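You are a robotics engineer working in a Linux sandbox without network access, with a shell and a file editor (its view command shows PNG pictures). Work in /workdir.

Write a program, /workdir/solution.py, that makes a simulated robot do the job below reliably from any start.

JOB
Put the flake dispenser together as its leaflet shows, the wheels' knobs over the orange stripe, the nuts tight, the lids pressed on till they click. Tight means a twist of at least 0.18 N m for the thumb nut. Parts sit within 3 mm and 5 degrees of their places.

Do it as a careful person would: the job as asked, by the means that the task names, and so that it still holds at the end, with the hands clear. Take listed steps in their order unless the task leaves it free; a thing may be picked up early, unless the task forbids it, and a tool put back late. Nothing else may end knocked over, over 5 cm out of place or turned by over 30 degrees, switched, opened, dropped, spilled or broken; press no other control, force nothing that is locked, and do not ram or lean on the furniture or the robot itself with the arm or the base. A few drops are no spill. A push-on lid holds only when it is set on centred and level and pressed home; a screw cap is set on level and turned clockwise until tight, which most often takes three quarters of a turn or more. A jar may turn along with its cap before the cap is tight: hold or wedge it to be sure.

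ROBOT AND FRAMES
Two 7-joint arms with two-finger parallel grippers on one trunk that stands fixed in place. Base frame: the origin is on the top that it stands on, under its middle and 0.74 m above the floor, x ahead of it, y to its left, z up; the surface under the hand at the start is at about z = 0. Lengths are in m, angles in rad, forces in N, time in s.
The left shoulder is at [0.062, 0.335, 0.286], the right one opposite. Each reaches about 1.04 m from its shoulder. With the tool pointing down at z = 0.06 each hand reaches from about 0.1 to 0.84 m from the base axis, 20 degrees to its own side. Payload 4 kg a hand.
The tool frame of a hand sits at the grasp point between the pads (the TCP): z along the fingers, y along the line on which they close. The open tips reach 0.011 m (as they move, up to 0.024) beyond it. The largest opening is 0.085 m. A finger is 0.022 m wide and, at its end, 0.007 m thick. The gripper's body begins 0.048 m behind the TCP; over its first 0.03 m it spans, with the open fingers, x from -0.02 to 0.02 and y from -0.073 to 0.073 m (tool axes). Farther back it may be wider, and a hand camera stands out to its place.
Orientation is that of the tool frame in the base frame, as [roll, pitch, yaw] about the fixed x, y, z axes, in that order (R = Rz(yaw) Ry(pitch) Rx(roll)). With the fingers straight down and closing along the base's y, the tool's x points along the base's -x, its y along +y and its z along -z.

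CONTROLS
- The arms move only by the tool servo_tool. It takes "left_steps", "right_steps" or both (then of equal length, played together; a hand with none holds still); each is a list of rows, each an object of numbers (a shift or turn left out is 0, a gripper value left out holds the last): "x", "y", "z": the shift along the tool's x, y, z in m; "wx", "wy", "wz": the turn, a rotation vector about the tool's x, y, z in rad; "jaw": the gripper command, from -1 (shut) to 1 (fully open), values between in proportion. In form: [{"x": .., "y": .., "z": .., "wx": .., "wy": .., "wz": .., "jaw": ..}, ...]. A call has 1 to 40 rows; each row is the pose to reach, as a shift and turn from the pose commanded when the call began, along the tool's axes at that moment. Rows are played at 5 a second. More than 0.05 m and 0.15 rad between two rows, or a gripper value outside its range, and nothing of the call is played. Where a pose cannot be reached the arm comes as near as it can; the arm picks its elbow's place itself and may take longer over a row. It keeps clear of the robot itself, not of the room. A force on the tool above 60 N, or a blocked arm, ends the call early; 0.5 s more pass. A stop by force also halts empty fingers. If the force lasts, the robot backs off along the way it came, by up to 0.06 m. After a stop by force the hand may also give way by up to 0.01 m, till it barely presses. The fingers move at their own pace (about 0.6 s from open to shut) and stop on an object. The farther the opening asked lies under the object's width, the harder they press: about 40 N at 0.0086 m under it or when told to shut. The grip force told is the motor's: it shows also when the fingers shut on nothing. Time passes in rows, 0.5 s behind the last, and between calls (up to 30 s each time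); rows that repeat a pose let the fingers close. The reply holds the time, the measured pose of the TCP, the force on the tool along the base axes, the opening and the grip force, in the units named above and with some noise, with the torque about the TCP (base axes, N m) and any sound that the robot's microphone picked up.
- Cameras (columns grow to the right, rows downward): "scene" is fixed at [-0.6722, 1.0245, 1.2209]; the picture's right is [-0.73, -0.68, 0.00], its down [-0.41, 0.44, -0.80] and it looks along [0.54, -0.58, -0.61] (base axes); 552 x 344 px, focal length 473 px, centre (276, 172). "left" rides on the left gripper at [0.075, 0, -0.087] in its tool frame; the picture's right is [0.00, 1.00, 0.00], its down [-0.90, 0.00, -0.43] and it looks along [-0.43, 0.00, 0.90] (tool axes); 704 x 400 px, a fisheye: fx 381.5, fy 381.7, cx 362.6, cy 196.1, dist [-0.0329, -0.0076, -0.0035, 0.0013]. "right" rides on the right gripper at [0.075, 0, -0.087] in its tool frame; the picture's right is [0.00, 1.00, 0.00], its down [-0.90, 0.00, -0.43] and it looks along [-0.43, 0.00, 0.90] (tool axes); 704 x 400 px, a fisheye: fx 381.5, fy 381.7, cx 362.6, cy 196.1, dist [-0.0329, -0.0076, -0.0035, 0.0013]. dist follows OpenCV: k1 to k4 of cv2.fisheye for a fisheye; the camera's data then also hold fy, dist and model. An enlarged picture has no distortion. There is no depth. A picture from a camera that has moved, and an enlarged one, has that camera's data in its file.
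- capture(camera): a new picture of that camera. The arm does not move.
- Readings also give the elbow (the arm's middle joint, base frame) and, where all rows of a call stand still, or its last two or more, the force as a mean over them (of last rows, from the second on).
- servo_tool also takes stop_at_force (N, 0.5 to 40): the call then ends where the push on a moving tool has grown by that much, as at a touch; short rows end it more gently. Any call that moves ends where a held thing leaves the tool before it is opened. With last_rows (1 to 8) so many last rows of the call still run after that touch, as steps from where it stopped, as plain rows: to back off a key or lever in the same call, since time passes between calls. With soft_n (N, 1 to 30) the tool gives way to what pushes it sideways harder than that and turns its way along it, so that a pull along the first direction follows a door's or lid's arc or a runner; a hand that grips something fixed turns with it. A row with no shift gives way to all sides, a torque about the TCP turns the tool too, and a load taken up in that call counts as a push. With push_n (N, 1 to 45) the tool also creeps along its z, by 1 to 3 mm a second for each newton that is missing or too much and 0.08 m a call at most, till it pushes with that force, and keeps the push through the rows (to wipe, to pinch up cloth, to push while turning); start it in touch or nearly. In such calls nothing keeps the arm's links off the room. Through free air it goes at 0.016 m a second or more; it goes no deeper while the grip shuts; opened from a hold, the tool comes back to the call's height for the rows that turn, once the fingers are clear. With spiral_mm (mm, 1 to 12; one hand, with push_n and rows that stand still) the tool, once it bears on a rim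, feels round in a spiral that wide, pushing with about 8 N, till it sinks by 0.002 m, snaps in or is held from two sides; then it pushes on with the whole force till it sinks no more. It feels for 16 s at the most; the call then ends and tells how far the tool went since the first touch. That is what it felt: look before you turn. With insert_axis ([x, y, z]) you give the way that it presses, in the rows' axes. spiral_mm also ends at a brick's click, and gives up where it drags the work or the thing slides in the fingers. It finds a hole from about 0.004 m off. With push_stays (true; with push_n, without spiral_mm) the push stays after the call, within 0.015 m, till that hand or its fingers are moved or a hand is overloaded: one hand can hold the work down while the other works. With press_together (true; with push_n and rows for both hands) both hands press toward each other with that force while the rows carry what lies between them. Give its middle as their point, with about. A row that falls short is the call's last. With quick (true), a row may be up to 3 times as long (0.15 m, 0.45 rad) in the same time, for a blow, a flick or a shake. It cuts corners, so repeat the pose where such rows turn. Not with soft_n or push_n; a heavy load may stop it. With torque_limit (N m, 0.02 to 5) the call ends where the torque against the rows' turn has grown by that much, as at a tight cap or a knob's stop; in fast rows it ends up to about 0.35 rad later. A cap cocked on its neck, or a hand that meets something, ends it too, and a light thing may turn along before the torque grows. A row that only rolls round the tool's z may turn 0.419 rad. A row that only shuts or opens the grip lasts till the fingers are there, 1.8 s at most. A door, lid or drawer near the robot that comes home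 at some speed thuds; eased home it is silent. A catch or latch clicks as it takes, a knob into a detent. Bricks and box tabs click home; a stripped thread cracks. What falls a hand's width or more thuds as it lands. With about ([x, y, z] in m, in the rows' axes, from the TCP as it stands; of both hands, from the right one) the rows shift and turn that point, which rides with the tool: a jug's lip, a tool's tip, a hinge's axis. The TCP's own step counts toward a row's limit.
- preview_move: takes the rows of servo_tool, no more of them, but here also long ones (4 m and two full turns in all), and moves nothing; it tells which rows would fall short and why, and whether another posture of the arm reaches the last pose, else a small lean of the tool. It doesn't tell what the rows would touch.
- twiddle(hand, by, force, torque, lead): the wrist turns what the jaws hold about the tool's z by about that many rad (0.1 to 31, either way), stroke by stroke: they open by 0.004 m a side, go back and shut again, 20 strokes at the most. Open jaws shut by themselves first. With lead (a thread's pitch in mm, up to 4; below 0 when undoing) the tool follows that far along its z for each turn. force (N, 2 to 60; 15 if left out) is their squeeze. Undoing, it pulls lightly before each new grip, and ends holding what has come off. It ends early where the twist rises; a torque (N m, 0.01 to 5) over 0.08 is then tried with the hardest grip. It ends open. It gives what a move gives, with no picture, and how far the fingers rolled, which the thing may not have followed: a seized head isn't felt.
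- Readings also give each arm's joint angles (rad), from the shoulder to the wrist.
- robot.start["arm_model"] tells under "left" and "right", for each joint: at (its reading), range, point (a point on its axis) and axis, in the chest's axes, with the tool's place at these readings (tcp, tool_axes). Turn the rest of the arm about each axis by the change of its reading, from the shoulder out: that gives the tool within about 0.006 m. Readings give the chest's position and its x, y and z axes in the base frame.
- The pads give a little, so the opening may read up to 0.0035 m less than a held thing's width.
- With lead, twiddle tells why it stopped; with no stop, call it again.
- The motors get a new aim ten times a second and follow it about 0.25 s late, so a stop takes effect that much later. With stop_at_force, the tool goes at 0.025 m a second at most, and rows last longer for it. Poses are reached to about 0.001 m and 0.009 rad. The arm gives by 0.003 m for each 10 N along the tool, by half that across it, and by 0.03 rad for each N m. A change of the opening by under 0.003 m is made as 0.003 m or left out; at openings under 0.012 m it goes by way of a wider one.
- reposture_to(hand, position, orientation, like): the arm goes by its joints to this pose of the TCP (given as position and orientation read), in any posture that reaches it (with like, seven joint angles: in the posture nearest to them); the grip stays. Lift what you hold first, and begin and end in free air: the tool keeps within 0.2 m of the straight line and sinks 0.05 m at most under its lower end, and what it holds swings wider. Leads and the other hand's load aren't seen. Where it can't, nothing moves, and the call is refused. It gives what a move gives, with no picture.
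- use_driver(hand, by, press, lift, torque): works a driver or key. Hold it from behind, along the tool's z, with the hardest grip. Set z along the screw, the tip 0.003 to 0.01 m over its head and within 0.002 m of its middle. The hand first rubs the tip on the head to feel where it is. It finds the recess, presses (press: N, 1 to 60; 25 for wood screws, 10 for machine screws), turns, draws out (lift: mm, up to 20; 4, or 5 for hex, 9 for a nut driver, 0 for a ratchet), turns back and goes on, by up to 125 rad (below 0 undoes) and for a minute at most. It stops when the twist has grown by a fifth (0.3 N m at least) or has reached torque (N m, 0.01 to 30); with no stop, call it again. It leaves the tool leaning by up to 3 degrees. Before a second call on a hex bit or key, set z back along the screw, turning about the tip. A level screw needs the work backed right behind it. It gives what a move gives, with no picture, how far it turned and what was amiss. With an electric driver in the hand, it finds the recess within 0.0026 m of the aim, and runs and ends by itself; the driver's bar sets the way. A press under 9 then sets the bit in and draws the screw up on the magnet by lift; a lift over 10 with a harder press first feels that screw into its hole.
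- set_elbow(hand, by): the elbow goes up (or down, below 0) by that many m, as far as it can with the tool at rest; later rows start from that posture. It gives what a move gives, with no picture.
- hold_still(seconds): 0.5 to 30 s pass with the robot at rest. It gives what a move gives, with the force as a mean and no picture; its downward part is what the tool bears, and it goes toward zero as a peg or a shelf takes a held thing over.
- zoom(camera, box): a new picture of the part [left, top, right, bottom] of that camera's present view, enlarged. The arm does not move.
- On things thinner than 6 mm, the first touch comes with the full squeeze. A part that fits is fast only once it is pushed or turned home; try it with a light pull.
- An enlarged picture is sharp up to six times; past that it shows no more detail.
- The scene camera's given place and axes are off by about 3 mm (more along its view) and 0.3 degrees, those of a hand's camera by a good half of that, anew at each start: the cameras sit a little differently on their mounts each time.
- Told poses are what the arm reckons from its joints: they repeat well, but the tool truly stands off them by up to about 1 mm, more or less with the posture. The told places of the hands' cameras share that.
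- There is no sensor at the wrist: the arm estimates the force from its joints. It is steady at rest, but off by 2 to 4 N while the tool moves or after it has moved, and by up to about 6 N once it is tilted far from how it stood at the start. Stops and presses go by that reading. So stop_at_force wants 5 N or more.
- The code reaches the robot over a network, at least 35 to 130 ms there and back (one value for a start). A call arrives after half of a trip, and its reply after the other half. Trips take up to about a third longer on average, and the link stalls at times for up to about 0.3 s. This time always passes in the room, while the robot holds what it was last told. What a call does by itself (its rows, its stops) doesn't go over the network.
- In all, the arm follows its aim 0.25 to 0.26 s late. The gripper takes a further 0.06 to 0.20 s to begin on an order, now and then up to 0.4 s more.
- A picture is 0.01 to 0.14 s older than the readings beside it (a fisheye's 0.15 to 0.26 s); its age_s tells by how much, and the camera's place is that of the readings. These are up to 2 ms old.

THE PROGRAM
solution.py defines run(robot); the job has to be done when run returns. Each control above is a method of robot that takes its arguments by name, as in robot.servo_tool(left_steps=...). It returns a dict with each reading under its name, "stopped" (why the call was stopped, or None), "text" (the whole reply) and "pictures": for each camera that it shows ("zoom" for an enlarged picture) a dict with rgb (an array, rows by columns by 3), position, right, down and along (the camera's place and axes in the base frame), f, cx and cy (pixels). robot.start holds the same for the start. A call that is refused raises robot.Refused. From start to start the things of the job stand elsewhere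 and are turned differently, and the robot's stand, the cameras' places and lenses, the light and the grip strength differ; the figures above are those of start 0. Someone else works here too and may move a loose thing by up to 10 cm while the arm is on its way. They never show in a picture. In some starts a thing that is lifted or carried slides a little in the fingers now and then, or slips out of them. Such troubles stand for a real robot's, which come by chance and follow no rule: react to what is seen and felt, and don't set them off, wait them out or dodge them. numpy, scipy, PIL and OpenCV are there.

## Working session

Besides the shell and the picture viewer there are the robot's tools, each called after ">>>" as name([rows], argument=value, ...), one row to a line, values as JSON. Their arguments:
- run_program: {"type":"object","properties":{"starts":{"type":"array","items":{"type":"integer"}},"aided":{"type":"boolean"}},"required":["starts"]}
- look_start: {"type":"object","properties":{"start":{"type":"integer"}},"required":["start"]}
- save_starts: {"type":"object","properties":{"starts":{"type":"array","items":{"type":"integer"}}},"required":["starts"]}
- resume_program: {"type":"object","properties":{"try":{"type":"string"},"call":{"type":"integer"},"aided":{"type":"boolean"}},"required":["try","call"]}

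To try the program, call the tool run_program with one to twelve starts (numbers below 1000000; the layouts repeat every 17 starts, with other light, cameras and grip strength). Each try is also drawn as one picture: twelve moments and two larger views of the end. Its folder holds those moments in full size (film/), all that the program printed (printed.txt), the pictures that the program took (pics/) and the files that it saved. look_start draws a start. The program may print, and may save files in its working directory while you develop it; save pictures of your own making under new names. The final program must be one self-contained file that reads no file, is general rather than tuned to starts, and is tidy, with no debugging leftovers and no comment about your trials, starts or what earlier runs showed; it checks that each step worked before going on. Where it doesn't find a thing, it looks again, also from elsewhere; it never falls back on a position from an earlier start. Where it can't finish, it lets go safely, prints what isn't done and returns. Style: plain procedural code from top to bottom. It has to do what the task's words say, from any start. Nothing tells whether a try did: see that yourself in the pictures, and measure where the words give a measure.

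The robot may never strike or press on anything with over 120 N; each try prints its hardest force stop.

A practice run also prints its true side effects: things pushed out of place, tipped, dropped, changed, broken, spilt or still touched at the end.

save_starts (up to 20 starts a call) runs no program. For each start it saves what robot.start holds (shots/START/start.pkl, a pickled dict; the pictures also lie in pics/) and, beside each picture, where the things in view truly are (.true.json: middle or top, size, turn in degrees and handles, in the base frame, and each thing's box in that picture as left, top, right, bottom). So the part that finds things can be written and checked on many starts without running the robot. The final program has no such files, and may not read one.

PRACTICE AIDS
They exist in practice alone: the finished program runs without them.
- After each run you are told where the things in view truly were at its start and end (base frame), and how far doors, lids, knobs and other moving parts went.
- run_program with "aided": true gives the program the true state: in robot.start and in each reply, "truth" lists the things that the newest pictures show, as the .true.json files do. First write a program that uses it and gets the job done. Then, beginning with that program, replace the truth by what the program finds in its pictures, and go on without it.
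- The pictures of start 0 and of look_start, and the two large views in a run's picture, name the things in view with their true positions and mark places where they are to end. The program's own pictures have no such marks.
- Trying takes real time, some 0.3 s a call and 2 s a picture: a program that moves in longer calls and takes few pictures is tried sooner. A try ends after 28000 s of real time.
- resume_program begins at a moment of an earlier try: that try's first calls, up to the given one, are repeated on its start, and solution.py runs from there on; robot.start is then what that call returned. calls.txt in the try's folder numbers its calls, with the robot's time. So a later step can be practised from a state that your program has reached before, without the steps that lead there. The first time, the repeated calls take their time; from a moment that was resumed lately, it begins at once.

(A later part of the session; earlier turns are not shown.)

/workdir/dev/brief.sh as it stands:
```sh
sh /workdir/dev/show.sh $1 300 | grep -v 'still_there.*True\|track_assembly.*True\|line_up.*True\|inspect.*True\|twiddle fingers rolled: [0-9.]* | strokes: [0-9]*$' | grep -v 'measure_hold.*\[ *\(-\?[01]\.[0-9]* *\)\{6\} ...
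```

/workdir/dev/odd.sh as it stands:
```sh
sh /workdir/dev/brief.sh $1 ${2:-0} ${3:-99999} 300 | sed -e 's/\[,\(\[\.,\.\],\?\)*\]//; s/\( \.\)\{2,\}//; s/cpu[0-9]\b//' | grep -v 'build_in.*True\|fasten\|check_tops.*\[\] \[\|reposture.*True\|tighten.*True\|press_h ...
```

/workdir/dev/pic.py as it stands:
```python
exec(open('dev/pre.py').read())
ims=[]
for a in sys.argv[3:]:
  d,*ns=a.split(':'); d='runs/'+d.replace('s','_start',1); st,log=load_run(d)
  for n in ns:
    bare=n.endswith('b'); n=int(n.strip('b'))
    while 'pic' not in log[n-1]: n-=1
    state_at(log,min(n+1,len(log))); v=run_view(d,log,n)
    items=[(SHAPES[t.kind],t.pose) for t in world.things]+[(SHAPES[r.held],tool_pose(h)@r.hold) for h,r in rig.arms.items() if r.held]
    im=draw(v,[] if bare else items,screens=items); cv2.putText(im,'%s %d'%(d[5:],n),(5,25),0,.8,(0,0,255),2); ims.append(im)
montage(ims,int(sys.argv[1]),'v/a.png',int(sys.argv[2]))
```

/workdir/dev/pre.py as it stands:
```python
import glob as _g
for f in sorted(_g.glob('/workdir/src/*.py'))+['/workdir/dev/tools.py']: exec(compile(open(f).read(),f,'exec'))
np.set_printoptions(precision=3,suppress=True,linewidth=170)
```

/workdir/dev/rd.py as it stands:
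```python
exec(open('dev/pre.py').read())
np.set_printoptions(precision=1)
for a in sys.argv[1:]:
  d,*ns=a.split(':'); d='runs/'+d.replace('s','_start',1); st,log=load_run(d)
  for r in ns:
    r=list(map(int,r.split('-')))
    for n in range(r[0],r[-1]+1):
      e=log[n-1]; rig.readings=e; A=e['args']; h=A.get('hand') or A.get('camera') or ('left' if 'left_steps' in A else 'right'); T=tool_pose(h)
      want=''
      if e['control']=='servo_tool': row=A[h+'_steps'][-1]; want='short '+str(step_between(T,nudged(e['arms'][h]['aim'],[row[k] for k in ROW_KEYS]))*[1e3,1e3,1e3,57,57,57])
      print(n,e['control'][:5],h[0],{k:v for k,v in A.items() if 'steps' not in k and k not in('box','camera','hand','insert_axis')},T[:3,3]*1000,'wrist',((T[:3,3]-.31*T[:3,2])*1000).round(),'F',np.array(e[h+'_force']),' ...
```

>>> run_program(starts=[205,206,210,213,215,217,219,233])

```text
start 205: the program ran to its end; ended at 2010 s after 705 calls; force stops 0; side effects: none; picture: runs/017_start205/film.png
truly, at the start (base frame, m): dispenser base middle [0.299, -0.096, 0.055], turned 77.0 degrees; crumb catcher middle [0.365, 0.251, 0.016], turned -96.0 degrees; bridge plate middle [0.455, 0.241, 0.024], turned -96.0 degrees; pillar middle [0.312, 0.379, 0.041], turned -16.0 degrees; chute middle [0.331, -0.327, 0.043], turned -98.0 degrees; paddle wheel middle [0.242, -0.334, 0.023], turned -98.0 degrees; hopper middle [0.42, -0.34, 0.056], turned -98.0 degrees; pillar middle [0.275, 0.133, 0.041], turned -155.0 degrees; chute middle [0.305, -0.505, 0.043], turned -98.0 degrees; paddle wheel middle [0.222, -0.473, 0.023], turned -98.0 degrees; hopper middle [0.394, -0.518, 0.056], turned -98.0 degrees; thumb nut middle [0.393, 0.357, 0.014], turned 74.0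 degrees; hopper lid middle [0.318, -0.416, 0.023], turned -98.0 degrees; thumb nut middle [0.297, 0.264, 0.014], turned -46.0 degrees; hopper lid middle [0.407, -0.429, 0.023], turned -98.0 degrees; dispenser leaflet middle [0.605, -0.055, 0.13], turned -92.0 degrees
truly, at the end (base frame, m): dispenser base middle [0.296, -0.095, 0.055], turned 75.0 degrees; crumb catcher middle [0.296, -0.095, 0.02], turned -105.0 degrees; bridge plate middle [0.296, -0.096, 0.09], turned -105.0 degrees; pillar middle [0.267, -0.199, 0.051], turned -99.0 degrees; chute middle [0.284, -0.139, 0.111], turned -105.0 degrees; paddle wheel middle [0.291, -0.14, 0.115], turned 75.0 degrees; hopper middle [0.309, -0.052, 0.184], turned -16.0 degrees; pillar middle [0.325, 0.009, 0.051], turned -158.0 degrees; chute middle [0.308, -0.052, 0.111], turned -106.0 degrees; paddle wheel middle [0.314, -0.054, 0.115], turned 73.0 degrees; hopper middle [0.284, -0.139, 0.184], turned -15.0 degrees; thumb nut middle [0.267, -0.199, 0.102], turned -72.0 degrees; hopper lid middle [0.284, -0.139, 0.238], turned -16.0 degrees; thumb nut middle [0.325, 0.009, 0.102], turned -96.0 degrees; hopper lid middle [0.309, -0.052, 0.238], turned -16.0 degrees; hopper board middle [0.318, -0.416, 0.012], turned -98.0 degrees

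start 206: the program ran to its end; ended at 1764 s after 617 calls; force stops 0; side effects: none; picture: runs/017_start206/film.png
truly, at the start (base frame, m): dispenser base middle [0.335, 0.007, 0.053], turned -13.0 degrees; crumb catcher middle [0.339, 0.219, 0.014], turned 103.0 degrees; bridge plate middle [0.437, 0.334, 0.022], turned -80.0 degrees; pillar middle [0.339, 0.425, 0.039], turned -7.0 degrees; chute middle [0.277, -0.167, 0.039], turned 64.0 degrees; paddle wheel middle [0.283, -0.277, 0.022], turned -10.0 degrees; hopper middle [0.455, -0.213, 0.054], turned -96.0 degrees; pillar middle [0.282, 0.21, 0.039], turned -80.0 degrees; chute middle [0.348, -0.383, 0.041], turned -96.0 degrees; paddle wheel middle [0.263, -0.355, 0.022], turned -96.0 degrees; hopper middle [0.438, -0.392, 0.054], turned -96.0 degrees; thumb nut middle [0.286, 0.331, 0.012], turned 103.0 degrees; hopper lid middle [0.357, -0.294, 0.021], turned -96.0 degrees; thumb nut middle [0.29, 0.429, 0.012], turned -60.0 degrees; hopper lid middle [0.446, -0.303, 0.021], turned -96.0 degrees; dispenser leaflet middle [0.622, 0.019, 0.129], turned -90.0 degrees
truly, at the end (base frame, m): dispenser base middle [0.335, 0.006, 0.053], turned -13.0 degrees; crumb catcher middle [0.335, 0.006, 0.018], turned 167.0 degrees; bridge plate middle [0.335, 0.006, 0.088], turned -13.0 degrees; pillar middle [0.229, 0.03, 0.049], turned -94.0 degrees; chute middle [0.291, 0.016, 0.109], turned -13.0 degrees; paddle wheel middle [0.29, 0.01, 0.114], turned -13.0 degrees; hopper middle [0.378, -0.003, 0.182], turned -13.0 degrees; pillar middle [0.44, -0.017, 0.049], turned -109.0 degrees; chute middle [0.379, -0.003, 0.109], turned -13.0 degrees; paddle wheel middle [0.376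, -0.011, 0.114], turned -13.0 degrees; hopper middle [0.292, 0.017, 0.182], turned -13.0 degrees; thumb nut middle [0.229, 0.03, 0.1], turned 119.0 degrees; hopper lid middle [0.378, -0.003, 0.236], turned -13.0 degrees; thumb nut middle [0.44, -0.017, 0.1], turned -3.0 degrees; hopper lid middle [0.292, 0.017, 0.238], turned -13.0 degrees; pillar board middle [0.354, 0.319, 0.007], turned -80.0 degrees

start 210: the program ran to its end; ended at 2227 s after 784 calls; force stops 0; side effects: none; picture: runs/017_start210/film.png
truly, at the start (base frame, m): dispenser base middle [0.334, 0.055, 0.049], turned 26.0 degrees; crumb catcher middle [0.352, 0.315, 0.01], turned -89.0 degrees; bridge plate middle [0.442, 0.316, 0.018], turned -89.0 degrees; pillar middle [0.424, 0.486, 0.027], turned -65.0 degrees; chute middle [0.293, -0.095, 0.018], turned 16.0 degrees; paddle wheel middle [0.3, -0.224, 0.018], turned -87.0 degrees; hopper middle [0.501, -0.083, 0.022], turned -1.0 degrees; pillar middle [0.296, 0.217, 0.035], turned -51.0 degrees; chute middle [0.353, -0.499, 0.018], turned -100.0 degrees; paddle wheel middle [0.307, -0.364, 0.018], turned -87.0 degrees; hopper middle [0.485, -0.375, 0.05], turned -87.0 degrees; thumb nut middle [0.276, 0.387, 0.008], turned -73.0 degrees; hopper lid middle [0.391, -0.29, 0.017], turned -87.0 degrees; thumb nut middle [0.364, 0.208, 0.008], turned -65.0 degrees; hopper lid middle [0.48, -0.285, 0.017], turned -87.0 degrees; dispenser leaflet middle [0.643, 0.029, 0.125], turned -88.0 degrees
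truly, at the end (base frame, m): dispenser base middle [0.334, 0.055, 0.049], turned 26.0 degrees; crumb catcher middle [0.335, 0.055, 0.014], turned 26.0 degrees; bridge plate middle [0.335, 0.055, 0.084], turned 26.0 degrees; pillar middle [0.431, 0.103, 0.045], turned -123.0 degrees; chute middle [0.375, 0.075, 0.105], turned -153.0 degrees; paddle wheel middle [0.377, 0.069, 0.11], turned 27.0 degrees; hopper middle [0.295, 0.035, 0.178], turned 26.0 degrees; pillar middle [0.238, 0.007, 0.045], turned -70.0 degrees; chute middle [0.294, 0.035, 0.105], turned 26.0 degrees; paddle wheel middle [0.297, 0.03, 0.11], turned 26.0 degrees; hopper middle [0.375, 0.075, 0.178], turned -63.0 degrees; thumb nut middle [0.237, 0.007, 0.096], turned -31.0 degrees; hopper lid middle [0.295, 0.035, 0.232], turned -64.0 degrees; thumb nut middle [0.431, 0.103, 0.096], turned -93.0 degrees; hopper lid middle [0.375, 0.075, 0.232], turned -63.0 degrees; pillar board middle [0.357, 0.315, 0.003], turned -89.0 degrees

start 213: the program ran to its end; ended at 1834 s after 658 calls; force stops 0; side effects: none; picture: runs/017_start213/film.png
truly, at the start (base frame, m): dispenser base middle [0.296, 0.043, 0.051], turned -134.0 degrees; crumb catcher middle [0.333, 0.328, 0.012], turned -82.0 degrees; bridge plate middle [0.422, 0.341, 0.02], turned -82.0 degrees; pillar middle [0.26, 0.439, 0.037], turned -79.0 degrees; chute middle [0.31, -0.285, 0.037], turned 29.0 degrees; paddle wheel middle [0.294, -0.214, 0.02], turned -83.0 degrees; hopper middle [0.467, -0.174, 0.052], turned -83.0 degrees; pillar middle [0.271, 0.357, 0.037], turned 17.0 degrees; chute middle [0.399, -0.363, 0.039], turned -83.0 degrees; paddle wheel middle [0.31, -0.353, 0.02], turned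 -83.0 degrees; hopper middle [0.576, -0.446, 0.024], turned -53.0 degrees; thumb nut middle [0.308, 0.498, 0.002], turned -70.0 degrees; hopper lid middle [0.316, -0.429, 0.013], turned 94.0 degrees; thumb nut middle [0.274, 0.302, 0.01], turned -40.0 degrees; hopper lid middle [0.478, -0.263, 0.019], turned -83.0 degrees; dispenser leaflet middle [0.62, 0.076, 0.127], turned -85.0 degrees
truly, at the end (base frame, m): dispenser base middle [0.296, 0.044, 0.051], turned -135.0 degrees; crumb catcher middle [0.296, 0.045, 0.016], turned -135.0 degrees; bridge plate middle [0.296, 0.044, 0.086], turned -135.0 degrees; pillar middle [0.221, -0.033, 0.047], turned -19.0 degrees; chute middle [0.264, 0.011, 0.107], turned 45.0 degrees; paddle wheel middle [0.323, 0.081, 0.112], turned -135.0 degrees; hopper middle [0.328, 0.075, 0.18], turned -45.0 degrees; pillar middle [0.372, 0.121, 0.047], turned 105.0 degrees; chute middle [0.328, 0.076, 0.107], turned 45.0 degrees; paddle wheel middle [0.259, 0.016, 0.112], turned -135.0 degrees; hopper middle [0.264, 0.011, 0.18], turned -45.0 degrees; thumb nut middle [0.22, -0.033, 0.098], turned -177.0 degrees; hopper lid middle [0.264, 0.011, 0.234], turned -135.0 degrees; thumb nut middle [0.372, 0.121, 0.098], turned -70.0 degrees; hopper lid middle [0.328, 0.075, 0.234], turned -45.0 degrees; pillar board middle [0.338, 0.328, 0.005], turned -82.0 degrees

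start 215: the program ran to its end; ended at 1996 s after 711 calls; force stops 0; side effects: none; picture: runs/017_start215/film.png
truly, at the start (base frame, m): dispenser base middle [0.236, 0.13, 0.051], turned -2.0 degrees; crumb catcher middle [0.289, 0.379, 0.012], turned -87.0 degrees; bridge plate middle [0.379, 0.384, 0.02], turned -87.0 degrees; pillar middle [0.204, 0.516, 0.029], turned -123.0 degrees; chute middle [0.323, -0.162, 0.039], turned -87.0 degrees; paddle wheel middle [0.237, -0.187, 0.019], turned -87.0 degrees; hopper middle [0.413, -0.157, 0.052], turned -87.0 degrees; pillar middle [0.266, 0.259, 0.037], turned 154.0 degrees; chute middle [0.333, -0.342, 0.039], turned -87.0 degrees; paddle wheel middle [0.261, -0.397, 0.017], turned -11.0 degrees; hopper middle [0.427, -0.46, 0.023], turned 94.0 degrees; thumb nut middle [0.276, 0.492, 0.01], turned 123.0 degrees; hopper lid middle [0.328, -0.252, 0.019], turned -87.0 degrees; thumb nut middle [0.324, 0.24, 0.003], turned -72.0 degrees; hopper lid middle [0.418, -0.247, 0.019], turned -87.0 degrees; dispenser leaflet middle [0.564, 0.164, 0.126], turned -86.0 degrees
truly, at the end (base frame, m): dispenser base middle [0.235, 0.134, 0.051], turned -3.0 degrees; crumb catcher middle [0.235, 0.134, 0.016], turned 177.0 degrees; bridge plate middle [0.235, 0.134, 0.086], turned 177.0 degrees; pillar middle [0.343, 0.128, 0.047], turned -57.0 degrees; chute middle [0.28, 0.132, 0.107], turned -3.0 degrees; paddle wheel middle [0.189, 0.131, 0.111], turned -2.0 degrees; hopper middle [0.19, 0.137, 0.18], turned -3.0 degrees; pillar middle [0.127, 0.14, 0.047], turned 158.0 degrees; chute middle [0.19, 0.136, 0.107], turned -3.0 degrees; paddle wheel middle [0.279, 0.126, 0.111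], turned -3.0 degrees; hopper middle [0.28, 0.132, 0.18], turned 176.0 degrees; thumb nut middle [0.127, 0.14, 0.098], turned 116.0 degrees; hopper lid middle [0.28, 0.132, 0.234], turned -4.0 degrees; thumb nut middle [0.343, 0.128, 0.098], turned -176.0 degrees; hopper lid middle [0.19, 0.137, 0.234], turned -3.0 degrees; pillar board middle [0.294, 0.379, 0.005], turned -87.0 degrees

start 217: the program ran to its end; ended at 1869 s after 679 calls; force stops 0; side effects: none; picture: runs/017_start217/film.png
truly, at the start (base frame, m): dispenser base middle [0.38, -0.004, 0.05], turned -91.0 degrees; crumb catcher middle [0.302, 0.325, 0.011], turned -84.0 degrees; bridge plate middle [0.392, 0.335, 0.019], turned -84.0 degrees; pillar middle [0.207, 0.41, 0.036], turned -84.0 degrees; chute middle [0.251, -0.169, 0.019], turned 23.0 degrees; paddle wheel middle [0.284, -0.293, 0.019], turned -79.0 degrees; hopper middle [0.453, -0.238, 0.051], turned -79.0 degrees; pillar middle [0.251, 0.193, 0.036], turned -40.0 degrees; chute middle [0.4, -0.432, 0.038], turned -79.0 degrees; paddle wheel middle [0.324, -0.374, 0.019], turned -173.0 degrees; hopper middle [0.489, -0.415, 0.051], turned -79.0 degrees; thumb nut middle [0.31, 0.164, 0.001], turned -168.0 degrees; hopper lid middle [0.383, -0.344, 0.018], turned -79.0 degrees; thumb nut middle [0.245, 0.316, 0.009], turned -75.0 degrees; hopper lid middle [0.471, -0.327, 0.018], turned -79.0 degrees; hopper board middle [0.383, -0.344, 0.007], turned -79.0 degrees
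truly, at the end (base frame, m): dispenser base middle [0.38, -0.004, 0.05], turned -92.0 degrees; crumb catcher middle [0.38, -0.003, 0.015], turned -92.0 degrees; bridge plate middle [0.38, -0.004, 0.085], turned -92.0 degrees; pillar middle [0.376, -0.111, 0.046], turned -55.0 degrees; chute middle [0.379, -0.049, 0.106], turned 88.0 degrees; paddle wheel middle [0.375, 0.042, 0.111], turned -92.0 degrees; hopper middle [0.382, 0.041, 0.179], turned -2.0 degrees; pillar middle [0.383, 0.105, 0.046], turned -55.0 degrees; chute middle [0.382, 0.041, 0.106], turned -92.0 degrees; paddle wheel middle [0.372, -0.049, 0.111], turned -92.0 degrees; hopper middle [0.38, -0.049, 0.179], turned -92.0 degrees; thumb nut middle [0.383, 0.104, 0.097], turned 157.0 degrees; hopper lid middle [0.38, -0.049, 0.233], turned -92.0 degrees; thumb nut middle [0.377, -0.112, 0.097], turned -138.0 degrees; hopper lid middle [0.382, 0.041, 0.233], turned -2.0 degrees; pillar board middle [0.307, 0.325, 0.004], turned -84.0 degrees

start 219: the program ran to its end; ended at 2363 s after 815 calls; force stops 0; side effects: none; picture: runs/017_start219/film.png
truly, at the start (base frame, m): dispenser base middle [0.362, 0.001, 0.054], turned 6.0 degrees; crumb catcher middle [0.38, 0.292, 0.015], turned -92.0 degrees; bridge plate middle [0.47, 0.289, 0.023], turned -92.0 degrees; pillar middle [0.256, 0.468, 0.008], turned -171.0 degrees; chute middle [0.302, -0.212, 0.04], turned 89.0 degrees; paddle wheel middle [0.28, -0.267, 0.023], turned -92.0 degrees; hopper middle [0.457, -0.253, 0.055], turned -92.0 degrees; pillar middle [0.306, 0.151, 0.032], turned 126.0 degrees; chute middle [0.361, -0.43, 0.042], turned -92.0 degrees; paddle wheel middle [0.275, -0.407, 0.023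], turned -92.0 degrees; hopper middle [0.544, -0.521, 0.027], turned -134.0 degrees; thumb nut middle [0.302, 0.347, 0.013], turned -161.0 degrees; hopper lid middle [0.295, -0.334, 0.019], turned -93.0 degrees; thumb nut middle [0.318, 0.215, 0.013], turned 156.0 degrees; hopper lid middle [0.454, -0.343, 0.022], turned -92.0 degrees; dispenser leaflet middle [0.647, -0.028, 0.13], turned -93.0 degrees
truly, at the end (base frame, m): dispenser base middle [0.363, 0.002, 0.054], turned 6.0 degrees; crumb catcher middle [0.364, 0.002, 0.019], turned -174.0 degrees; bridge plate middle [0.363, 0.002, 0.089], turned 7.0 degrees; pillar middle [0.255, -0.01, 0.05], turned 172.0 degrees; chute middle [0.318, -0.004, 0.11], turned 7.0 degrees; paddle wheel middle [0.409, -0.001, 0.115], turned 7.0 degrees; hopper middle [0.408, 0.007, 0.183], turned -84.0 degrees; pillar middle [0.47, 0.014, 0.05], turned 134.0 degrees; chute middle [0.408, 0.007, 0.11], turned 6.0 degrees; paddle wheel middle [0.319, -0.01, 0.115], turned 5.0 degrees; hopper middle [0.318, -0.004, 0.183], turned -83.0 degrees; thumb nut middle [0.256, -0.01, 0.101], turned 174.0 degrees; hopper lid middle [0.318, -0.004, 0.238], turned -83.0 degrees; thumb nut middle [0.47, 0.014, 0.101], turned 103.0 degrees; hopper lid middle [0.408, 0.007, 0.238], turned -84.0 degrees; hopper board middle [0.364, -0.34, 0.011], turned -92.0 degrees

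start 233: the program ran to its end; ended at 2159 s after 745 calls; force stops 0; side effects: none; picture: runs/017_start233/film.png
truly, at the start (base frame, m): dispenser base middle [0.213, 0.049, 0.057], turned -6.0 degrees; crumb catcher middle [0.288, 0.381, 0.018], turned -88.0 degrees; bridge plate middle [0.378, 0.384, 0.026], turned -88.0 degrees; pillar middle [0.187, 0.231, 0.035], turned 3.0 degrees; chute middle [0.187, -0.082, 0.026], turned -163.0 degrees; paddle wheel middle [0.199, -0.213, 0.025], turned -83.0 degrees; hopper middle [0.372, -0.171, 0.058], turned -83.0 degrees; pillar middle [0.21, 0.386, 0.043], turned 172.0 degrees; chute middle [0.306, -0.361, 0.045], turned -83.0 degrees; paddle wheel middle [0.222, -0.401, 0.025], turned 100.0 degrees; hopper middle [0.395, -0.349, 0.058], turned -83.0 degrees; thumb nut middle [0.265, 0.505, 0.016], turned -107.0 degrees; hopper lid middle [0.295, -0.271, 0.025], turned -83.0 degrees; thumb nut middle [0.235, 0.322, 0.016], turned 7.0 degrees; hopper lid middle [0.384, -0.26, 0.025], turned -83.0 degrees; dispenser leaflet middle [0.548, 0.065, 0.132], turned -88.0 degrees
truly, at the end (base frame, m): dispenser base middle [0.213, 0.05, 0.057], turned -5.0 degrees; crumb catcher middle [0.214, 0.051, 0.022], turned 175.0 degrees; bridge plate middle [0.213, 0.05, 0.091], turned -5.0 degrees; pillar middle [0.106, 0.06, 0.052], turned 65.0 degrees; chute middle [0.258, 0.046, 0.112], turned -5.0 degrees; paddle wheel middle [0.257, 0.038, 0.117], turned -5.0 degrees; hopper middle [0.257, 0.046, 0.185], turned -5.0 degrees; pillar middle [0.32, 0.04, 0.052], turned -147.0 degrees; chute middle [0.168, 0.054, 0.112], turned -6.0 degrees; paddle wheel middle [0.168, 0.047, 0.117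], turned -5.0 degrees; hopper middle [0.168, 0.055, 0.185], turned -6.0 degrees; thumb nut middle [0.321, 0.04, 0.103], turned -64.0 degrees; hopper lid middle [0.257, 0.046, 0.24], turned -95.0 degrees; thumb nut middle [0.106, 0.06, 0.103], turned -54.0 degrees; hopper lid middle [0.168, 0.055, 0.24], turned -6.0 degrees; pillar board middle [0.293, 0.381, 0.011], turned -88.0 degrees
```

```bash
cd /workdir; sort -k3 -n /tmp/mem.txt | tail -1; for s in 205 206 210 213 215 217 219 233; do f=runs/017_start$s/printed.txt; echo "== $s snaps $(grep -c 'heard: snap' $f) torque $(grep -c 'torque asked' $f) $(grep -c 'Not done\|CRASH' $f)"; sh dev/odd.sh 017_start$s 62 1500 120 | grep -v 'pick.*True\|holding\|twiddle\|dip_in.*True\|put_down.*True\|SANK\|move .*fell short\|measure_hold.*/0.[6-9]'; done
```

```text
== 205 snaps 2 torque 2 0
 194 459 lower left [0. -0.3 6.6 0.1 -0. -0. ] 
 222 525 # heard: thud | the held thing left the tool
 222 525 travel left -> False 
 230 538 search [nut@[331 333 19]] cpu12
 230 538 find_near [423 253 136] cpu13
 230 538 line_up left nut+108 -> False [0. 0. 0. -0. 0. -0.] cpu13
 237 565 look_at_seat left nut+108 sc 0.09/0.17 
 597 1794 lower right [0.5 0.7 2. 0.2 0. -0. ] 
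 598 1794 sink right hopper-45 -> True [0.1 0. 2.1 -0. 0.1 -0.1] 
== 206 snaps 2 torque 2 0
 459 1427 look_at_seat left wheel+45 -> wheel@[377 -10 116] [-0.3 -0.2 1.7 2.7 -0.6 0.2] sc 0.74/0.75 
 484 1488 lower right [-0.1 0.1 9.8 -0.3 0. -0.2] 
== 210 snaps 2 torque 2 0
 87 235 measure_hold right [-1.2 0. -6.6 0. 33.9 0. ] sc 0.24/0.43 
 88 238 line_up right catcher+0 -> False [0.3 0.2 -0.1 0. 0. 0. ] 
 92 244 measure_hold right [2.4 0. 0.8 -0. 14.2 0.2] sc 0.19/0.41 
 92 244 line_up right catcher+0 -> False [0.7 -5.9 0.8 0. -0. 0.6] 
 94 247 route right 
 94 247 travel right -> False 
 94 247 line_up right catcher+0 -> False [0. 0. 0. 0. 0. -0.] 
 101 262 set_aside right 
 108 276 look_at_seat right catcher+0 sc 0.26/0.40 
 120 314 give_up catcher@[180 -159 1] 
 133 354 search [catcher@[180 -114 2]] cpu22
 133 354 find_near [180 -159 1] cpu23
 133 354 inspect catcher@[180 -159 1] left -> False [0. 0. 0. 0. -0. -0.] tilt 1 cpu25
 267 674 lower left [-0.2 -0.2 6.8 -0.1 0.2 -0.1] 
 301 749 lower left [0.2 -0.2 8.9 -0.2 0.2 0.2] 
 354 1030 lower left [-0.5 -0.1 8.5 -0.2 0.2 0. ] 
 680 2018 lower right [0.2 0.8 2.1 0.2 -0. 0. ] 
 681 2018 sink right hopper-45 -> True [0.3 1. 2. 0.2 -0. 0.1] 
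== 213 snaps 2 torque 2 0
 183 443 review plate@[421 342 21] -> [nut@[273 302 9]] 
 192 468 search [nut@[355 259 9]] cpu14
 192 468 find_near [273 302 9] cpu15
== 215 snaps 2 torque 2 0
 624 1822 sink right lid-45 -> False [-0. 1.7 1.3 6.1 -0.1 0.2] 
== 217 snaps 2 torque 2 0
 193 448 lower left [0.1 -0.4 23.3 -0. -0.1 -0.3] 
 196 454 sink left plate+0 -> False [1.8 1.8 13.9 5. 0. -1. ] 
 205 466 lower left [-0. -0.3 7.4 0.1 -0. -0. ] 
 302 858 lower right [-0.3 -0.1 8.2 -0.1 -0.2 -0.1] 
 523 1532 lower right [0.1 -0.4 10.3 0.1 -0.1 0. ] 
== 219 snaps 2 torque 2 0
 74 196 # the held thing left the tool
 83 210 search [catcher@[382 292 15]] cpu19
 83 210 find_near [380 292 118] cpu20
 83 210 pick catcher@[381 291 15] plan(left c8 t0/0 w55/75) -> False w 64.0 cpu20
 96 261 # the held thing left the tool
 106 278 search [catcher@[382 352 15]] cpu19
 106 278 find_near [381 291 119] cpu20
 106 278 pick catcher@[382 292 16] plan(left c8 t0/0 w55/75) -> False w 64.3 cpu20
 121 339 # the held thing left the tool
 129 352 search [catcher@[381 352 15]] cpu20
 129 352 find_near [382 353 118] cpu21
 129 352 pick catcher@[382 352 15] plan(left c8 t0/0 w55/75) -> False w 64.3 cpu21
 543 1685 # heard: thud | stopped in row 19 (left hand): the held thing left the tool
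 543 1685 travel left -> False 
 556 1717 search [wheel@[412 -85 18]] cpu11
 556 1717 find_near [267 -161 212] cpu12
 556 1717 line_up left wheel-45 -> False [0. 0. 0. 0. 0. -0.] cpu12
 569 1763 look_at_seat left wheel-45 sc 0.35/0.36 
 652 1960 route right cpu21
 652 1960 travel right -> False cpu21
 652 1960 put_down right . -> False cpu21
 658 1993 set_aside right 
 669 2024 route left 
 669 2024 travel left -> False 
 669 2024 pick hopper@[259 -140 28] plan(left c16 t60/30 w59/79) -> False w 78.8 
== 233 snaps 2 torque 2 0
 76 218 give_up catcher@[289 379 17] 
 82 230 search [catcher@[303 331 18]] cpu24
 82 230 find_near [289 379 17] cpu25
 82 230 pick catcher@[288 381 17] plan(left c16 t0/0 w3/23) -> False w 22.8 cpu25
 240 642 lower left [0.2 -0.3 2.8 0. -0.6 0.3] 
 338 1040 lower left [-0.2 0. 8.6 -0.2 -0.2 0. ] sort: cannot read: /tmp/mem.txt: No such file or directory
```

```bash
cd /workdir && python3 dev/rd.py 017s219:70-75:93-96:118-121:138-144 | cut -c1-135; python3 dev/rd.py 017s210:76-86 | cut -c1-135; python3 dev/pic.py 4 350 017s219:70:92:117:145 017s210:78:85:87:97
```

```text
70 servo l {} [380.5 292.3 122.6] wrist [380. 292. 433.] F [-0.3 -1.1 -0.5] w75.1 short [ 0.8 -0.2 -0.2 -0.   0.1 -0.1] [-0.2  0.4 -0.4
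71 zoom l {} [380.5 292.3 122.6] wrist [380. 292. 433.] F [-0.3 -1.1 -0.5] w75.1  [-0.2  0.4 -0.4  2.2  0.2  0.7  1.3]
72 servo l {'stop_at_force': 10} [380.2 291.7  33.2] wrist [381. 292. 343.] F [ 0.7 -1.5  0.7] w75.1 short [ 0.2 -0.3  0.4  0.1  0.  -0
73 servo l {} [380.  291.7  33.3] wrist [380. 292. 343.] F [ 0.8 -1.8  0.9] w54.8 short [ 0.2 -0.4  0.5 -0.   0.   0. ] [-0.   0.6 -0.2
74 servo l {'stop_at_force': 30} [380.3 291.8  57.9] wrist [380. 291. 368.] F [-1.4 -1.3 -0.9] w18.4 short [ 0.3 -0.1  0.1 -0.1  0.1  0
75 servo l {} [380.2 291.9 118.5] wrist [379. 291. 428.] F [-0.1 -1.6 -0.1] w0.0 short [ 0.3 -0.2  0.7 -0.1  0.   0. ] [-0.2  0.4 -0.4 
93 zoom l {} [381.6 291.9 123.7] wrist [381. 291. 434.] F [-0.8  0.9 -1.4] w74.8  [-0.2  0.4 -0.4  2.2  0.2  0.7  1.2]
94 servo l {'stop_at_force': 10} [380.5 291.2  33.1] wrist [380. 291. 343.] F [ 0.  -0.3  1. ] w74.8 short [-0.  -0.5 -0.4 -0.   0.1 -0
95 servo l {} [380.6 291.   34.6] wrist [380. 290. 345.] F [ 0.2 -0.1  3. ] w54.8 short [-0.2 -0.2  1.3 -0.1  0.1  0.2] [-0.1  0.6 -0.2
96 servo l {'stop_at_force': 30} [380.7 291.7  58.5] wrist [380. 292. 368.] F [-0.4 -1.6 -2. ] w0.0 short [ 0.5 -0.1  0.2 -0.1 -0.   0.
118 zoom l {} [381.7 352.6 123.4] wrist [383. 353. 433.] F [-0.8 -0.2 -0.8] w75.1  [ 0.4  0.4  0.6  2.2 -0.3  0.7 -1.1]
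119 servo l {'stop_at_force': 10} [381.6 352.2  33.4] wrist [380. 352. 343.] F [-1.1 -1.6 -0.5] w75.1 short [ 0.1  0.3 -0.1  0.2 -0.1 -
120 servo l {} [381.7 352.3  33.5] wrist [381. 352. 343.] F [-1.5 -0.8  1.6] w54.8 short [ 0.   0.1 -0.   0.  -0.1 -0.1] [ 0.2  0.6  0.
121 servo l {'stop_at_force': 30} [381.7 352.9  58.3] wrist [381. 352. 368.] F [-2.  -0.4 -0.3] w26.8 short [-0.6  0.1 -0.2  0.  -0.1 -
138 zoom l {} [390.2 337.4 135.5] wrist [391. 336. 445.] F [-1.6 -0.5 -0.5] w64.3  [-0.3  0.3 -0.4  2.1  0.2  0.7  0.9]
139 servo l {} [417.2 437.4 128.4] wrist [370. 521. 423.] F [-0.9 -2.  -0.7] w64.3 short [0.4 0.4 0.6 0.2 0.  0.3] [-1.   0.5 -0.6  2. 
140 zoom l {} [417.2 437.4 128.4] wrist [370. 521. 423.] F [-0.9 -2.  -0.7] w64.3  [-1.   0.5 -0.6  2.  -0.1  0.7  1.6]
141 servo l {} [417.1 437.2 128.3] wrist [371. 520. 423.] F [-1.2 -1.9 -0.6] w75.1 short [ 0.2 -0.   0.3  0.2  0.1  0.1] [-1.   0.5 -0.
142 servo l {} [400.  399.6 126.6] wrist [383. 457. 431.] F [-1.5 -1.7 -0.5] w75.1 short [ 0.4  0.1  0.1 -0.1 -0.2  0. ] [-0.6  0.4 -0.
143 servo l {} [387.4 370.8 125.5] wrist [386. 396. 434.] F [-1.5 -0.1 -1.7] w75.1 short [ 0.   0.   0.5  0.3 -0.1  0. ] [-0.1  0.3  0.
144 servo l {} [381.  352.6 123.3] wrist [381. 353. 433.] F [-1.3 -2.2 -1.4] w75.1 short [ 0.   0.7 -0.6 -0.1  0.   0.1] [ 0.2  0.3  0.
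76 zoom r {} [351.8 314.8 119.8] wrist [352. 314. 430.] F [-0.2  0.2  0.5] w75.2  [-1.1  1.2  0.5  0.4 -0.5  1.6 -0.3]
77 servo r {'stop_at_force': 10} [352.6 314.6  29.3] wrist [353. 314. 339.] F [-1.5 -0.9  0.7] w75.2 short [ 0.  -0.1  0.2 -0.  -0.1 -0
78 servo r {} [352.5 314.9  30. ] wrist [353. 314. 340.] F [-1.6 -1.3  2.7] w54.8 short [-0.3  0.1  0.9 -0.  -0.2 -0.1] [-1.   1.3  0.5
79 servo r {'stop_at_force': 30} [352.3 314.9  54.7] wrist [352. 314. 365.] F [ 0.1  0.7 -1.8] w54.8 short [-0.3  0.3  0.6  0.1 -0.2 -0
80 servo r {} [352.1 314.6 113.5] wrist [352. 314. 423.] F [-0.3 -0.4 -0.3] w54.8 short [ 0.   0.5 -0.6  0.  -0.1  0.1] [-1.1  1.2  0.5
81 servo r {} [316.4 152.7 155.2] wrist [316. 153. 465.] F [ 0.1  0.1 -0.6] w54.8 short [-0.2 -0.   1.4  0.1 -0.1  0.3] [-0.9  0.7  0.4
82 servo r {} [302.5 117.6 160.3] wrist [303. 118. 470.] F [-2.8  0.1 -1. ] w54.8 short [0.4 0.4 0.3 0.1 0.1 0.2] [-0.8  0.6  0.4  1.5 
83 zoom r {} [302.5 117.6 160.3] wrist [303. 118. 470.] F [-2.8  0.1 -1. ] w54.8  [-0.8  0.6  0.4  1.5 -0.3  1.1  0.8]
84 servo r {} [334.2  55.1 159.5] wrist [334.  56. 469.] F [-0.2 -1.5  0.3] w54.8 short [-0.3  0.3 -0.5  0.1  0.   0.2] [-0.7  0.6  0.4
85 zoom r {} [334.2  55.1 159.5] wrist [334.  56. 469.] F [-0.2 -1.5  0.3] w54.8  [-0.7  0.6  0.4  1.6 -0.3  1.   0.7]
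86 servo r {'stop_at_force': 10} [334.4  55.3  56.5] wrist [327.  52. 366.] F [-2.5 -1.8  3.1] w54.8 short [-0.2  0.5  2.6  0.  -1.1  0
```

View /workdir/v/a.png

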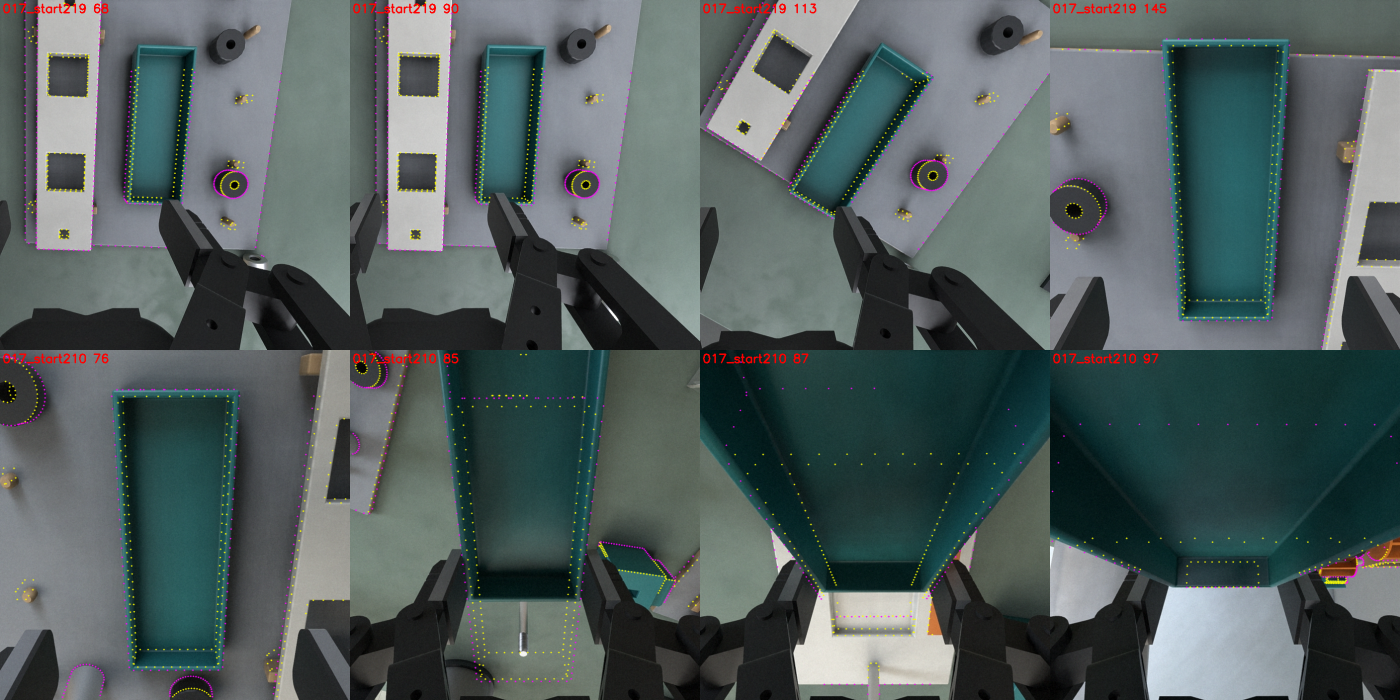

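```bash
cd /workdir && wc -l src/*.py
```

```text
  178 src/10_geom.py
  121 src/20_models.py
  204 src/30_vision.py
  233 src/35_search.py
  185 src/40_motion.py
  165 src/50_routes.py
  266 src/60_looking.py
  128 src/70_plan.py
  164 src/80_job.py
  329 src/90_run.py
 1973 total
```

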